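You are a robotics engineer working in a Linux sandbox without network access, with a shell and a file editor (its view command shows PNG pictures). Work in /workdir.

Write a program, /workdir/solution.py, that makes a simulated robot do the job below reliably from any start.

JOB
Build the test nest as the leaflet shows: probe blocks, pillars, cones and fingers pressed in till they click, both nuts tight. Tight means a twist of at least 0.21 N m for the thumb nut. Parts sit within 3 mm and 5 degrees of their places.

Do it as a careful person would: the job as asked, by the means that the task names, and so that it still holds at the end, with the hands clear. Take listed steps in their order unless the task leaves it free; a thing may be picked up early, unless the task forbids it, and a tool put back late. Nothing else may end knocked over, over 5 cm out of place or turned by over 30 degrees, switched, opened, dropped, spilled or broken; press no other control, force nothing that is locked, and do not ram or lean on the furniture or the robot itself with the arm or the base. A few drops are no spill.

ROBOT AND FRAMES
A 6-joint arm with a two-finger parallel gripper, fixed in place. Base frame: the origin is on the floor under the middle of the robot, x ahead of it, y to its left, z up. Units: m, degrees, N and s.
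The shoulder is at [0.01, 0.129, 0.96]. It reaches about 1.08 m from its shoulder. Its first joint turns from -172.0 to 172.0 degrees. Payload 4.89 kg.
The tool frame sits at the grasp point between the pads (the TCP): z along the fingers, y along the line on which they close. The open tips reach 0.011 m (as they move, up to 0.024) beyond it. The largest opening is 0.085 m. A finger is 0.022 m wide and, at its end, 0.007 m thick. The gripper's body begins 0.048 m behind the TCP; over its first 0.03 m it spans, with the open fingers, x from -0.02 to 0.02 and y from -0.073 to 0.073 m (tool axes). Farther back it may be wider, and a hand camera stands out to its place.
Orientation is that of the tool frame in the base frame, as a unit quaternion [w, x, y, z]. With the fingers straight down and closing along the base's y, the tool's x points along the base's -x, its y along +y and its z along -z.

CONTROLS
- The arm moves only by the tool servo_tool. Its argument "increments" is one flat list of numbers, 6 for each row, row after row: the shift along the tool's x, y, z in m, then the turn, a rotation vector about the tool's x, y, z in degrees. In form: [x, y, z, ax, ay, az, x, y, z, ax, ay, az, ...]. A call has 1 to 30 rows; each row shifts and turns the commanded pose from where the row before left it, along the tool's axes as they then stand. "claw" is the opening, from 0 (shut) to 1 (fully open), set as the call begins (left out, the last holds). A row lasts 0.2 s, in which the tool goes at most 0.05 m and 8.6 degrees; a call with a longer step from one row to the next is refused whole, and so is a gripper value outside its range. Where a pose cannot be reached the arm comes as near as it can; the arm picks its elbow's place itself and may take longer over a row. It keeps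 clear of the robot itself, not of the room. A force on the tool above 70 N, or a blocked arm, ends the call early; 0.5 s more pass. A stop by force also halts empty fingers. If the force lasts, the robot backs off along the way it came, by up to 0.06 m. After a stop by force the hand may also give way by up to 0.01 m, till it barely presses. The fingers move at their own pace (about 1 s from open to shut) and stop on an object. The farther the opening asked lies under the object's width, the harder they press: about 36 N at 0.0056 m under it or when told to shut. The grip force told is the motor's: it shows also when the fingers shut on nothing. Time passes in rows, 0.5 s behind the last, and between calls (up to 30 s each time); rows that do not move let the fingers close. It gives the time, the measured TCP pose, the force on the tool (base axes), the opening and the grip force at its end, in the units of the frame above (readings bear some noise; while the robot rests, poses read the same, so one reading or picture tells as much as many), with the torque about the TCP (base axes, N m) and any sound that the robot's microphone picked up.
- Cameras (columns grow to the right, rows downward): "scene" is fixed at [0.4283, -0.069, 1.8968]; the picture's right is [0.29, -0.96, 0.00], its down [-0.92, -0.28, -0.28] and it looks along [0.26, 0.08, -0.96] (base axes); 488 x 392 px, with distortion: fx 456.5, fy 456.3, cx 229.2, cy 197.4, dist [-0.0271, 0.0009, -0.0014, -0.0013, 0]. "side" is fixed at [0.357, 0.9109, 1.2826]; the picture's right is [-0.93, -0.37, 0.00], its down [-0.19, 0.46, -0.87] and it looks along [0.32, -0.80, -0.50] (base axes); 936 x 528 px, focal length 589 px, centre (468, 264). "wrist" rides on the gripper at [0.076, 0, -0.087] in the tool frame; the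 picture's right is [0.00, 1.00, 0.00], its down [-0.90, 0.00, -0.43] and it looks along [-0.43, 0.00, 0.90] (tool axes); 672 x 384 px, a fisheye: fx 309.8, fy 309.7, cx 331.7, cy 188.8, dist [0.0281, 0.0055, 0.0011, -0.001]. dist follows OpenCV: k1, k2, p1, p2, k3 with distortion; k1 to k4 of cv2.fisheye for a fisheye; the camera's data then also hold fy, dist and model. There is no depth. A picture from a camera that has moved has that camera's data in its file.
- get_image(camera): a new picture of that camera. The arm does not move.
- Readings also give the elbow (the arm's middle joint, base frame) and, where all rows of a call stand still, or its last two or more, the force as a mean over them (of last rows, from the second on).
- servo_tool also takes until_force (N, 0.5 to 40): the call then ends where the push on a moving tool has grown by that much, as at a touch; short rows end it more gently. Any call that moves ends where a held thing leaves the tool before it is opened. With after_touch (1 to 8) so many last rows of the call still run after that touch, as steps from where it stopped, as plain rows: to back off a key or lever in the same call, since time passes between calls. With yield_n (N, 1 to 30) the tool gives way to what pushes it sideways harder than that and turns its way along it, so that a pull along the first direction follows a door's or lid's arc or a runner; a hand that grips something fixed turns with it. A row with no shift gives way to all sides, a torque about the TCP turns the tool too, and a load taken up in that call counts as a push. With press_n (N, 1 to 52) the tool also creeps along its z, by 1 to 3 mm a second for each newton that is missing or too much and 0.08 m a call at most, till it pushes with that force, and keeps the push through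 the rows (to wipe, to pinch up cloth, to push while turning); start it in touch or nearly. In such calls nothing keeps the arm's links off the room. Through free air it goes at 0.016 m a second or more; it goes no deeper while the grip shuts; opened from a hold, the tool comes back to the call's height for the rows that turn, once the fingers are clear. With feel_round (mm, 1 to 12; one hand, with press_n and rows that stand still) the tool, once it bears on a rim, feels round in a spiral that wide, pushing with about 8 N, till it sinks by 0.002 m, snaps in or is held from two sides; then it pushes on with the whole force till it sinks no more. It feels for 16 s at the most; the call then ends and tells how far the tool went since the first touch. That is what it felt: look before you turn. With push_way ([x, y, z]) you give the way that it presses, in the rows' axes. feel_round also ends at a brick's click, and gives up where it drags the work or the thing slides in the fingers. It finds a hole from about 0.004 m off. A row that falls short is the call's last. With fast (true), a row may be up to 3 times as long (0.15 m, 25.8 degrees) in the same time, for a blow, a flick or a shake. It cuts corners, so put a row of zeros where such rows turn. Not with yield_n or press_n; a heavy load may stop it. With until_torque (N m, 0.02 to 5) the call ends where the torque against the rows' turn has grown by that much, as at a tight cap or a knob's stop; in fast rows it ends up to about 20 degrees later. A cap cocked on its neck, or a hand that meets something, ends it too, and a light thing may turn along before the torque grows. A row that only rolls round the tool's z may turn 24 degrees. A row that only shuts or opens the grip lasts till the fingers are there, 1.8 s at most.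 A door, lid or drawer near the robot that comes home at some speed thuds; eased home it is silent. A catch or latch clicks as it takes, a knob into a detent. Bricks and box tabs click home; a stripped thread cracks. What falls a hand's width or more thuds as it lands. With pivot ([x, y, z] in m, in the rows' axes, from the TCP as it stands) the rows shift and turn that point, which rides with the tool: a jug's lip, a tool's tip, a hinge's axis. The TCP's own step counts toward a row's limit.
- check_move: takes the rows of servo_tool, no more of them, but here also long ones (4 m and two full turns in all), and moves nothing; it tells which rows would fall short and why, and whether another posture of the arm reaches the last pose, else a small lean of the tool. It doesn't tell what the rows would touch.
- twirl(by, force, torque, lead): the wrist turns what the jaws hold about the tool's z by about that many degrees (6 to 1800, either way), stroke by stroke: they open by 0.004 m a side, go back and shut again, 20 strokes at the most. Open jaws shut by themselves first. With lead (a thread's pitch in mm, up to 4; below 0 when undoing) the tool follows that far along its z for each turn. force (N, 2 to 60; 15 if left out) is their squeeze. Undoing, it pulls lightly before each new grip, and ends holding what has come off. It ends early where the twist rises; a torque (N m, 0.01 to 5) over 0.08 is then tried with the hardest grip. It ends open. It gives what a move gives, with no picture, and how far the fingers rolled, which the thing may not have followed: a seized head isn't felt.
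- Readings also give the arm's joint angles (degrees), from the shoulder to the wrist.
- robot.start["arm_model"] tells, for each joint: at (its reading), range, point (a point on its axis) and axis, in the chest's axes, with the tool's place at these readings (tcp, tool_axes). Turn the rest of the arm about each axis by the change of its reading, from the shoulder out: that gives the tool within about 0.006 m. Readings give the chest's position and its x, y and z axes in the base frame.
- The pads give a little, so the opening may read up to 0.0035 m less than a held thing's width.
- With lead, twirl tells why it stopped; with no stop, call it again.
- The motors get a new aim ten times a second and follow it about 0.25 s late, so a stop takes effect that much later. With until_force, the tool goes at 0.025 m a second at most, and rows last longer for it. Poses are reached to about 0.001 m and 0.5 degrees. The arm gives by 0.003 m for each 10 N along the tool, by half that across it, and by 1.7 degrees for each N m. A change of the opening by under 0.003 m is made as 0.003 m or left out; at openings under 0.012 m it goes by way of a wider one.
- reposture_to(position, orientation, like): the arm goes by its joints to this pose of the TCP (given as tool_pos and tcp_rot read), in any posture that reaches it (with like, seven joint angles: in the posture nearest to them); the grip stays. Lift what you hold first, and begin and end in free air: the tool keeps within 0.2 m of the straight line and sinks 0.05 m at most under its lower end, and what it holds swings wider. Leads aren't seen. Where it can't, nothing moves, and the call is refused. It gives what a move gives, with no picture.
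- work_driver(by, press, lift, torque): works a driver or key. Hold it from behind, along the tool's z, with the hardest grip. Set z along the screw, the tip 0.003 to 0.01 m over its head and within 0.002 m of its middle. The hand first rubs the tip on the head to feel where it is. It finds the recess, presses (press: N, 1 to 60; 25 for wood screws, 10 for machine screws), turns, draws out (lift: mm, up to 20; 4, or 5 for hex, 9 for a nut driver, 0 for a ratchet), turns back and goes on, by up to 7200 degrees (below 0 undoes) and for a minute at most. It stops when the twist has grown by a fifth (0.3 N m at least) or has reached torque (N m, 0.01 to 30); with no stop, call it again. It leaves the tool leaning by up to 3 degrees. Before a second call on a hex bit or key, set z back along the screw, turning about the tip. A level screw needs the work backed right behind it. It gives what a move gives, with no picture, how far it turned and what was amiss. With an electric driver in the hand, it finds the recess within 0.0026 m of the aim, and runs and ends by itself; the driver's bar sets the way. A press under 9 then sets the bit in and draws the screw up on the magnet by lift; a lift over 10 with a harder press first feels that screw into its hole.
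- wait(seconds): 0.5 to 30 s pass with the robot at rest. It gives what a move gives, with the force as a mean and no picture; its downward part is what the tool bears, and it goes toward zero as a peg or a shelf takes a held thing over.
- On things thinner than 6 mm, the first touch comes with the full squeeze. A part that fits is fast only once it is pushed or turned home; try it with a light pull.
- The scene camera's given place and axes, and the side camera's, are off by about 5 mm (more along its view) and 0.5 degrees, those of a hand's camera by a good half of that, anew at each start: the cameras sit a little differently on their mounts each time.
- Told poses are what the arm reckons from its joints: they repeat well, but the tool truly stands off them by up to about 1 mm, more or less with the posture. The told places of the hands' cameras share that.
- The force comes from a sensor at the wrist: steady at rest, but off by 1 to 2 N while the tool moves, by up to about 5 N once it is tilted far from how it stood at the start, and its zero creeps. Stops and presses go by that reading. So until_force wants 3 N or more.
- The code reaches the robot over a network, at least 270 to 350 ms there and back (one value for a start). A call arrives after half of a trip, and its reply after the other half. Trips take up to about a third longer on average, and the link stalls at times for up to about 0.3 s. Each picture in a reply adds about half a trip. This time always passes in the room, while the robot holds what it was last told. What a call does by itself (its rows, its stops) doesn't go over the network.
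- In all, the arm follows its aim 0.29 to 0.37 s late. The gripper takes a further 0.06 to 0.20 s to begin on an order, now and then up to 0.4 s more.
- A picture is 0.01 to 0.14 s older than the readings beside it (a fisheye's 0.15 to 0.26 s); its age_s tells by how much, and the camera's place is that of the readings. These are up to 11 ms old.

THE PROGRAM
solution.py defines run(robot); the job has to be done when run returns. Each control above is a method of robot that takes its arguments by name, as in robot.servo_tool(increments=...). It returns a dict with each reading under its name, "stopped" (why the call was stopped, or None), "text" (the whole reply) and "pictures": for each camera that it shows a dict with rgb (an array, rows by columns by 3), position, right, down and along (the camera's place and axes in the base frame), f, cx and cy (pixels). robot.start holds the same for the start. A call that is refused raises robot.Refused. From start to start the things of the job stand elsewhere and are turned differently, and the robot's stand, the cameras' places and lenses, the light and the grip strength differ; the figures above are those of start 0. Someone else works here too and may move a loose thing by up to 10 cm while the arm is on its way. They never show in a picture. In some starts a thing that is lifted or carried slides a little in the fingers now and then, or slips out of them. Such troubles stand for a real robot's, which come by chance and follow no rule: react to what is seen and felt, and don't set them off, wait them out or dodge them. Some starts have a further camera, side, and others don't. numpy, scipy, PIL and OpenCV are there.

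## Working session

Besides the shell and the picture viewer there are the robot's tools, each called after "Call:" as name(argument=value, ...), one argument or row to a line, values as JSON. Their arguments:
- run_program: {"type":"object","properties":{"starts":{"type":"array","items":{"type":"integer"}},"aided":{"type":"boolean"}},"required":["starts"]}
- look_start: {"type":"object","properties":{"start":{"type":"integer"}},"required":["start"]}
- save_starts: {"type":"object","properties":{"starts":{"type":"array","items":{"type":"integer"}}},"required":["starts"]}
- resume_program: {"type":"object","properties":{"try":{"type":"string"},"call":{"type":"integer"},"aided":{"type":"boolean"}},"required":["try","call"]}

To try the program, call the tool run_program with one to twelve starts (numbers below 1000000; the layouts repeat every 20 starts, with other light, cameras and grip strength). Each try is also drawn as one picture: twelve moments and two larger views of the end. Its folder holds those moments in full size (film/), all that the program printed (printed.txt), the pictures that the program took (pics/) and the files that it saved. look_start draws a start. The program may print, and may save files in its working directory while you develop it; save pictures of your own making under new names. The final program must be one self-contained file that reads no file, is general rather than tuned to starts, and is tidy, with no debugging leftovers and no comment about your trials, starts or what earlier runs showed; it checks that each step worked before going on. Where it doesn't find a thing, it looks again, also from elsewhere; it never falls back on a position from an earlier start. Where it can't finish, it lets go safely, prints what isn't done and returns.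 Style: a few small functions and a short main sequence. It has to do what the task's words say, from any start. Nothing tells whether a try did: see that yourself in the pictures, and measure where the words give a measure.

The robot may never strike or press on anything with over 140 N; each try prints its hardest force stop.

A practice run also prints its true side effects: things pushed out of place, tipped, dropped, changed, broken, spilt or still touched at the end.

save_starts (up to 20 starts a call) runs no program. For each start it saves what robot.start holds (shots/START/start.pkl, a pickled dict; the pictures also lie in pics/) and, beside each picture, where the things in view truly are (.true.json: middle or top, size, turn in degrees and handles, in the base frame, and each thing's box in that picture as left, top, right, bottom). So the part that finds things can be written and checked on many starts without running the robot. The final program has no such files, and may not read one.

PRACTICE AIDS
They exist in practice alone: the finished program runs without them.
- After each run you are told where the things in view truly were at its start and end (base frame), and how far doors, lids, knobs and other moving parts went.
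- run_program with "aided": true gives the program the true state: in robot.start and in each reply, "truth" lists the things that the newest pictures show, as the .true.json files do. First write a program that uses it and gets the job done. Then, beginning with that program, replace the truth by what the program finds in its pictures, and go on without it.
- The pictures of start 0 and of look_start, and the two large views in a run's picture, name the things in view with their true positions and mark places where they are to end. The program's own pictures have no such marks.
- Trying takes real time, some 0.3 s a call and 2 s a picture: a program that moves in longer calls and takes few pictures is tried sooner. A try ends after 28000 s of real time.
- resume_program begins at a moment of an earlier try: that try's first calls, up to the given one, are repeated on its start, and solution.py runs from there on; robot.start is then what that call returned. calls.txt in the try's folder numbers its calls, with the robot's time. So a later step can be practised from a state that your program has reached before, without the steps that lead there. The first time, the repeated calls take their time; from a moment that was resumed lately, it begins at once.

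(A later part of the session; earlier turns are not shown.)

```bash
cd /workdir && ls && cat lib0.py
```

```text
ba.py
cam.py
lib0.py
mont.py
pics
runs
shots
solution.py
start0
tools.py
v
import numpy as np, time, pickle
from scipy.spatial.transform import Rotation as Rot

def qR(q): return Rot.from_quat([q[1],q[2],q[3],q[0]]).as_matrix()
def Rz(a): return Rot.from_euler('z',a,degrees=True).as_matrix()
def Ry(a): return Rot.from_euler('y',a,degrees=True).as_matrix()
def Rx(a): return Rot.from_euler('x',a,degrees=True).as_matrix()
DOWN=np.diag([-1.,1,-1])
np.set_printoptions(precision=4,suppress=True,linewidth=200)
LOG=[]
class A:
    def __init__(s,r):
        s.r=r; s.upd(r.start)
    def upd(s,o):
        s.o=o; s.p=np.array(o['tool_pos']); s.R=qR(o['tcp_rot']); return o
    def show(s,tag):
        o=s.o; print(tag,'t',o['t'],'p',s.p,'F',o['wrist_force'],'T',o['ft_torque'],'open',o['opening'],o['grip_force'],o['stopped'],[l for l in o['text'].split('\n') if not l.split(':')[0] in ('t','tool_pos','tcp_rot','wrist_force','ft_torque','opening','grip_force','joint angles','elbow','chest position','chest axes',"joints allow a turn about the tool's z of")])
    def rows(s,rows,**kw):
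        return s.upd(s.r.servo_tool(increments=[float(x) for r in rows for x in r],**kw))
    def go(s,p,R,step=0.04,still=0,**kw):
        p=np.array(p,float)
        rv=Rot.from_matrix(s.R.T@R).as_rotvec()
        n=int(max(1,np.ceil(np.linalg.norm(p-s.p)/step),np.ceil(np.degrees(np.linalg.norm(rv))/8)))
        rows=[];Rc=s.R.copy();d=(p-s.p)/n
        for i in range(n):
            rows.append(list(Rc.T@d)+list(np.degrees(rv/n))); Rc=Rc@Rot.from_rotvec(rv/n).as_matrix()
        rows+=[[0]*6]*still
        for i in range(0,len(rows),30):
            s.rows(rows[i:i+30],**kw)
        s.err(p,R)
    def err(s,p,R):
        s.show('go err %s %s'%(np.round((s.p-p)*1000,1),np.round(Rot.from_matrix(R.T@s.R).as_rotvec(degrees=True),2)))
    def look(s,target,dist,yaw,pitch,**kw):
        R=Rz(yaw)@Ry(pitch)@DOWN
        cam=np.array(target)-dist*(R@np.array([-0.43,0,0.903]))
        s.go(cam-R@np.array([0.076,0,-0.087]),R,still=2,**kw)
        s.snap()
    def snap(s,cam='wrist'):
        o=s.r.get_image(camera=cam); c=o['pictures'][cam]
        LOG.append(dict(cam=cam,pic=c,o={k:v for k,v in s.o.items() if k!='pictures'},truth=o.get('truth')))
        pickle.dump(LOG,open('log.pkl','wb'))
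        return c
SH=np.array([0.06,0,0.96]); Z=np.array([0,0,1.])
LIM=np.array([[-170,170],[-95,112],[2,164],[-66,273],[-170,170],[-175,175]])
def fk(q):
    q=np.radians(q); er=np.array([np.cos(q[0]),np.sin(q[0]),0]); et=np.cross(Z,er)
    el=SH+0.425*(np.sin(q[1])*er+np.cos(q[1])*Z); w1=el+0.392*(np.sin(q[1]+q[2])*er+np.cos(q[1]+q[2])*Z)
    ps=q[1]+q[2]-q[3]; u=np.cos(ps)*er-np.sin(ps)*Z; d=-np.cos(ps)*Z-np.sin(ps)*er
    W=w1+0.134*et+0.1*u; z=np.sin(q[4])*d+np.cos(q[4])*et; x=-np.cos(q[5])*u-np.sin(q[5])*np.cross(z,u)
    return W+0.242*z,np.array([x,np.cross(z,x),z]).T
def ik(p,R):
    z=R[:,2]; W=p-0.242*z-SH; q1=np.arctan2(W[1],W[0])-np.arcsin(0.134/np.hypot(W[0],W[1]))
    er=np.array([np.cos(q1),np.sin(q1),0]); et=np.cross(Z,er); q5=np.arccos(z@et); ps=np.arctan2(-z@er,-z[2])
    u=np.cos(ps)*er-np.sin(ps)*Z; q6=np.arctan2(-R[:,0]@np.cross(z,u),-R[:,0]@u); t=W-0.1*u; r,h=t@er,t[2]
    c=(r*r+h*h-0.425**2-0.392**2)/(2*0.425*0.392)
    if abs(c)>1: return None
    q3=np.arccos(c); q2=np.arctan2(r,h)-np.arctan2(0.392*np.sin(q3),0.425+0.392*c)
    q=np.degrees([q1,q2,q3,q2+q3-ps,q5,q6])
    return q if ((q>LIM[:,0]+2)&(q<LIM[:,1]-2)).all() else None
def jgo(a,p,R,speed=1.0,**kw):
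    q0=ik(a.p,a.R); q1=ik(np.array(p),R); assert q1 is not None,(p,R)
    n=1
    while True:
        P=[fk(q0+(q1-q0)*i/n) for i in range(n+1)]
        rows=[np.r_[P[i][1].T@(P[i+1][0]-P[i][0]),Rot.from_matrix(P[i][1].T@P[i+1][1]).as_rotvec(degrees=True)] for i in range(n)]
        if all(np.linalg.norm(r[:3])<0.048*speed and np.linalg.norm(r[3:])<8.4*speed for r in rows): break
        n+=1
    for i in range(0,n,30): a.rows(rows[i:i+30],**kw)
    a.err(p,R)
def tip(w): return 0.0238-0.05715+np.sqrt(0.05715**2-(w/2-0.006)**2)
def unit(a): return np.array([np.cos(np.radians(a)),np.sin(np.radians(a)),0])
def pose(R,p):
    T=np.eye(4); T[:3,:3]=R; T[:3,3]=p; return T
def frame(x,z,p): return pose(np.array([x,np.cross(z,x),z]).T,p)
def up(T,d):
    T=T.copy(); T[:3,3]+=d if np.ndim(d) else [0,0,d]; return T
inv=np.linalg.inv
class B(A):
    def __init__(s,r):
        super().__init__(r); s.cmd=pose(s.R,s.p)
    @property
    def T(s): return pose(s.R,s.p)
    def path(s,Ts,still=0,**kw):
        rows=[]
        for T in Ts:
            D=inv(s.cmd)@T; rows.append(np.r_[D[:3,3],Rot.from_matrix(D[:3,:3]).as_rotvec(degrees=True)]); s.cmd=T
        rows+=[[0]*6]*still
        for i in range(0,len(rows),30):
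            s.rows(rows[i:i+30],**kw)
            if s.o['stopped'] or 'press_n' in kw or 'yield_n' in kw: s.cmd=s.T; break
    def line(s,T,step=0.04,**kw):
        rv=Rot.from_matrix(s.cmd[:3,:3].T@T[:3,:3]).as_rotvec(); d=T[:3,3]-s.cmd[:3,3]
        n=int(max(1,np.ceil(np.linalg.norm(d)/step),np.ceil(np.degrees(np.linalg.norm(rv))/8)))
        s.path([pose(s.cmd[:3,:3]@Rot.from_rotvec(rv*i/n).as_matrix(),s.cmd[:3,3]+d*i/n) for i in range(1,n+1)],**kw)
    def joint(s,T,speed=1,**kw):
        q0=ik(s.cmd[:3,3],s.cmd[:3,:3]); q1=ik(T[:3,3],T[:3,:3]); assert q1 is not None
        n=1
        while True:
            P=[s.cmd]+[pose(*fk(q0+(q1-q0)*i/n)[::-1]) for i in range(1,n)]+[T]
            Ds=[inv(P[i])@P[i+1] for i in range(n)]
            if all(np.linalg.norm(D[:3,3])<0.048*speed and np.degrees(Rot.from_matrix(D[:3,:3]).magnitude())<8.4*speed for D in Ds): break
            n+=1
        if speed>1: kw['fast']=True
        s.path(P[1:],**kw)
    def fine(s,T,n=3,tol=0.00025):
        for i in range(n):
            e=T[:3,3]-s.p
            if np.linalg.norm(e)<tol: break
            s.line(up(pose(T[:3,:3],s.cmd[:3,3]),e))
    def grip(s,w):
        s.rows([[0]*6],claw=w/0.085); s.show('grip')
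    def touch(s,d,f=4,step=0.002,**kw):
        s.line(up(s.cmd,d),step=step,until_force=f,**kw)
def lying_grasp(theta,w,r,s2,clear=0.001,flip=False):
    """tool pose in the part's frame: z axis, x up when lying"""
    t=np.radians(theta); n=np.array([1.,0,0]); a=Z
    z=-(np.cos(t)*n+np.sin(t)*a); x=np.cos(t)*a-np.sin(t)*n
    c2=s2*a+(clear-r+0.022*np.sin(t))*n
    return frame(-x if flip else x,z,c2+0.011*x-tip(w)*z)
```

```bash
cd /workdir && cat cam.py ba.py mont.py tools.py && diff <(cat lib0.py) solution.py | head -150
```

```text
import cv2, json, numpy as np
from scipy.spatial.transform import Rotation as Rot
def load(path):
    d=json.load(open(path.replace('.png','.json'))); d['rgb']=cv2.imread(path)[:,:,::-1].copy(); return d
def proj(c,P):
    P=np.asarray(P,float); R=np.array([c['right'],c['down'],c['along']])
    q=(P-np.array(c['position']))@R.T
    if c.get('model')=='fisheye':
        r=np.hypot(q[...,0],q[...,1])+1e-12; th=np.arctan2(r,q[...,2]); k=c['dist']; t2=th*th
        d=th*(1+t2*(k[0]+t2*(k[1]+t2*(k[2]+t2*k[3]))))/r
        x,y=q[...,0]*d,q[...,1]*d
    else:
        x,y=q[...,0]/q[...,2],q[...,1]/q[...,2]
        if 'dist' in c:
            k1,k2,p1,p2,k3=c['dist']; r2=x*x+y*y; s=1+r2*(k1+r2*(k2+r2*k3))
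            x,y=x*s+2*p1*x*y+p2*(r2+2*x*x),y*s+p1*(r2+2*y*y)+2*p2*x*y
    return np.stack([c['f']*x+c['cx'],c.get('fy',c['f'])*y+c['cy']],-1)
def ortho(c,o,ex,ey,w,h,res,grid=0.01):
    u=(np.arange(int(w/res))+.5)*res-w/2; v=h/2-(np.arange(int(h/res))+.5)*res
    P=np.array(o)+u[None,:,None]*np.array(ex)+v[:,None,None]*np.array(ey)
    m=proj(c,P).astype(np.float32)
    im=cv2.remap(c['rgb'][:,:,::-1].copy(),m[...,0],m[...,1],cv2.INTER_CUBIC)
    if grid:
        for k in range(-int(w/2/grid),int(w/2/grid)+1):
            for j in range(-int(h/2/grid),int(h/2/grid)+1):
                x=int((k*grid+w/2)/res); y=int((h/2-j*grid)/res)
                cv2.circle(im,(x,y),2 if (k%5==0 and j%5==0) else 1,(255,0,255) if (k or j) else (0,255,0),-1)
    return im
def yawax(a):
    a=np.radians(a); return np.array([np.cos(a),np.sin(a),0]),np.array([-np.sin(a),np.cos(a),0])
def cor(c,x):
    R=np.array([c['right'],c['down'],c['along']]).T
    R2=R@Rot.from_rotvec(x[3:6]/1000).as_matrix(); d=dict(c); d['position']=np.array(c['position'])+R@x[:3]/1000
    d['right'],d['down'],d['along']=R2.T; return d
from cam import *
import pickle,sys
from scipy.optimize import least_squares
from lib0 import qR
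np.set_printoptions(precision=2,suppress=True,linewidth=200)
RC=np.array([[0,1,0],[-0.9030,0,-0.4297],[-0.4297,0,0.9030]])
def blob(c,P,r):
    res=0.0002; w=2*r+0.009
    im=ortho(c,P,[1,0,0],[0,1,0],w,w,res,0).astype(float).max(2)
    ring=np.r_[im[0],im[-1],im[:,0],im[:,-1]]
    bg=np.median(ring); lo=im.min()
    if lo>0.45*bg or np.percentile(ring,5)<0.6*bg: return None
    m=(im<(bg+lo)/2)
    n,lab,st,ce=cv2.connectedComponentsWithStats(m.astype(np.uint8))
    k=1+np.argmax(st[1:,4]); rr=np.sqrt(st[k,4]/np.pi)*res
    if abs(rr-r)>0.0012: return None
    Q=np.array(P)+[(ce[k][0]+.5)*res-w/2,w/2-(ce[k][1]+.5)*res,0]
    return Q,rr
def cor(c,x):
    R=np.array([c['right'],c['down'],c['along']]).T
    R2=R@Rot.from_rotvec(x[3:6]/1000).as_matrix(); d=dict(c); d['position']=np.array(c['position'])+R@x[:3]/1000
    d['right'],d['down'],d['along']=R2.T; return d
M={'nest base':(0.76,[(78,58,3),(-78,58,3),(-78,-58,3),(78,-58,3),(-41,30,2.6),(-41,10,2.6),(25,24,2.6),(41,24,2.6),(-16,-26,2.6),(16,-26,2.6)],range(0,6)),
 'carrier plate':(0.764,[(97,0,4),(-97,0,4),(-40,61,2.6),(-68,30,2.6),(40,-61,2.6),(68,-30,2.6)],range(6,9)),
 'press bar':(0.768,[(97,0,4),(-97,0,4),(34,0,3),(-34,0,3)],range(12,15))}
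for run in sys.argv[1:]:
  L=pickle.load(open(f'runs/{run}/log.pkl','rb')); 
  T={t['name']:t for l in L for t in (l['truth'] or [])}
  obs=[];P0=[];rad=[];grp=[]
  for n,(z,pts,idx) in M.items():
    t=T[n]; ex,ey=yawax(t['yaw']); c0=np.array(t['centre']); c0[2]=z
    for (a,b,r) in pts:
        P=c0+a/1000*ex+b/1000*ey; rs=[]
        for i in idx:
            c=L[i]['pic']; q=blob(c,P,r/1000)
            if q is not None:
                q=blob(c,q[0],r/1000)
            if q is not None: obs.append((i,len(P0),proj(c,q[0]))); rs.append(q[1]*2000)
        P0.append(P); rad.append(rs); grp.append(n)
  P0=np.array(P0); ims=sorted({o[0] for o in obs})
  def res(x,full=True):
    P=P0+x[6:6+3*len(P0)].reshape(-1,3)/1000; e=x[6+3*len(P0):].reshape(-1,6)
    cs={i:cor(cor(L[i]['pic'],x[:6]),e[k]) for k,i in enumerate(ims)}
    r=np.array([proj(cs[i],P[j])-uv for i,j,uv in obs]).ravel()/0.12
    return np.r_[r,(e[:,:3]/0.3).ravel(),(e[:,3:]/0.7).ravel(),x[:3]/3,x[3:6]/6,x[6:6+3*len(P0)]/20]
  s=least_squares(res,np.zeros(6+3*len(P0)+6*len(ims)),loss='soft_l1',f_scale=2)
  x=s.x; print(run,'mount',x[:6],'rms px',np.std(s.fun[:2*len(obs)])*.12,len(obs)); print('per-view rms',x[6+3*len(P0):].reshape(-1,6).std(0))
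  P=P0+x[6:6+3*len(P0)].reshape(-1,3)/1000
  np.save(f'runs/{run}/mount.npy',x[:6])
  for n in M:
    k=[j for j,g in enumerate(grp) if g==n]; Q=P[k]
    c=Q[:4].mean(0) if n=='nest base' else Q[:2].mean(0); d=Q[0]-Q[1]; ex,ey=yawax(np.degrees(np.arctan2(d[1],d[0])))
    print(n,c*1000,np.degrees(np.arctan2(d[1],d[0])),T[n]['centre'],T[n]['yaw'])
    for j in k: print('  ',np.array([(P[j]-c)@ex,(P[j]-c)@ey,P[j][2]])*1000,np.round(np.median(rad[j]),2),len(rad[j]))
import sys,pickle,cv2,numpy as np
L=pickle.load(open(f'runs/{sys.argv[1]}/log.pkl','rb'))
idx=[int(a) for a in sys.argv[2:]] or range(len(L))
from cam import proj
ims=[]
for i in idx:
    l=L[i]; im=l['pic']['rgb'][:,:,::-1]
    if l['cam']=='wrist': im=im[64:,176:496]
    else:
        u,v=proj(l['pic'],l['o']['tool_pos']).astype(int); im=np.pad(im,((200,200),(200,200),(0,0)))[v+120:v+280,u+120:u+280]
    im=cv2.resize(im,(480,480),interpolation=cv2.INTER_CUBIC); cv2.putText(im,str(i),(5,25),0,.8,(0,0,255),2); ims.append(im)
while len(ims)%4: ims.append(ims[0]*0)
cv2.imwrite('v/a.jpg',np.vstack([np.hstack(ims[i:i+4]) for i in range(0,len(ims),4)]),[1,92])
import cv2, numpy as np, sys
def crop(path, box, s, out):
    im=cv2.imread(path); x0,y0,x1,y1=box
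    cv2.imwrite(out, cv2.resize(im[y0:y1,x0:x1],None,fx=s,fy=s,interpolation=cv2.INTER_CUBIC))
if __name__=='__main__':
    crop(sys.argv[1],[int(a) for a in sys.argv[2:6]],float(sys.argv[6]),sys.argv[7])
119a120,152
> import sys
> CAM=np.array([0.076,0,-0.087]); ALONG=np.array([-0.43,0,0.903])
> def viewpose(target,dist,yaw,pitch):
>     R=Rz(yaw)@Ry(pitch)@DOWN
>     return pose(R,np.array(target)-dist*(R@ALONG)-R@CAM)
> def run(robot):
>     sys.stdout=open('out.txt','w',buffering=1)
>     a=B(robot)
>     seen={}
>     def shot(T,tag):
>         a.joint(T,speed=2.5,still=1); a.snap(); LOG[-1]['tag']=tag
>         for t in LOG[-1]['truth'] or []: seen[(t['name'],tuple(t['centre']))]=t
>     def best(target,dist,yaws,pitches):
>         for p in pitches:
>             for y in yaws:
>                 T=viewpose(target,dist,y,p); q=ik(T[:3,3],T[:3,:3])
>                 if q is not None and q[2]>15: return T
>     a.line(up(a.cmd,1.05-a.p[2]))
>     ys=[-0.5,-0.28,-0.06,0.16,0.38,0.6]
>     for y in ys: shot(best([0.54,y,0.74],0.36,[70],[15,10,5,0]),'survey')
>     for y in ys[::-1]: shot(best([0.80,y,0.74],0.36,[-70,-50,-30,0,30],[15,10,5,0,-5,-10,-15]),'survey')
>     T={t['name']:t for t in seen.values()}
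>     b=np.array(T['nest base']['centre']); b[2]=0.76
>     for yaw in (-140,-60,20,100):
>         shot(best(b,0.27,[yaw],[10,5,0,-5]),'calib')
>     for t in sorted(seen.values(),key=lambda t:t['centre'][1]):
>         if t['name']=='nest base': continue
>         c=np.array(t['centre']); az=np.degrees(np.arctan2(c[1],c[0]))
>         big=t['size'][0]>0.1
>         V=best(c,0.25 if big else 0.21,[az],[15,10,5,0,-5,-10,-15,-20,-25,-30] if c[0]<b[0]+0.1 else [-5,-10,-15,-20,-25,-30,-40])
>         if V is None: print('no view',t); continue
>         a.joint(up(V,0.06),speed=2.5); shot(V,t['name']+str(t['centre'])); a.line(up(V,0.06))
>     pickle.dump(LOG,open('log.pkl','wb'))
```

View /workdir/start0/pics/000_scene.png

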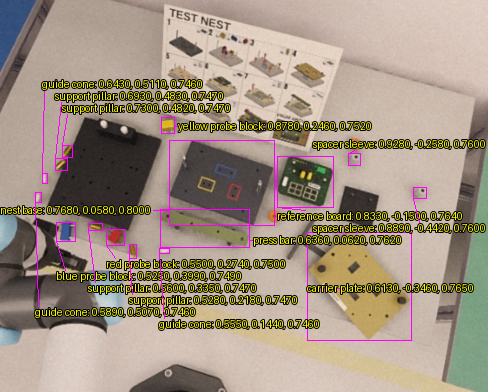

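```bash
cd /workdir && sed -i 's|        a.joint(up(V,0.06),speed=2.5); shot(V,t\[.name.\]+str(t\[.centre.\])); a.line(up(V,0.06))|        U=up(V,0.06); U=U if ik(U[:3,3],U[:3,:3]) is not None else V\n        a.joint(U,speed=2.5); shot(V,t["name"]+str(t["centre"])); a.line(U)|' solution.py && tail -8 solution.py && ls runs runs/002_start0/pics
```

```text
        if t['name']=='nest base': continue
        c=np.array(t['centre']); az=np.degrees(np.arctan2(c[1],c[0]))
        big=t['size'][0]>0.1
        V=best(c,0.25 if big else 0.21,[az],[15,10,5,0,-5,-10,-15,-20,-25,-30] if c[0]<b[0]+0.1 else [-5,-10,-15,-20,-25,-30,-40])
        if V is None: print('no view',t); continue
        U=up(V,0.06); U=U if ik(U[:3,3],U[:3,:3]) is not None else V
        a.joint(U,speed=2.5); shot(V,t["name"]+str(t["centre"])); a.line(U)
    pickle.dump(LOG,open('log.pkl','wb'))
runs:
002_start0
003_start1
003_start3
004_start1
005_start1
006_start1
007_start0
007_start1
007_start2
007_start3
007_start4
007_start5
007_start6
007_start7
007_start8
007_start9

runs/002_start0/pics:
000_scene.json
000_scene.png
000_side.json
000_side.png
000_wrist.json
000_wrist.png
003_wrist.json
003_wrist.png
006_wrist.json
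006_wrist.png
008_wrist.json
008_wrist.png
011_wrist.json
011_wrist.png
013_wrist.json
013_wrist.png
016_wrist.json
016_wrist.png
018_wrist.json
018_wrist.png
021_wrist.json
021_wrist.png
024_wrist.json
024_wrist.png
026_wrist.json
026_wrist.png
029_wrist.json
029_wrist.png
```

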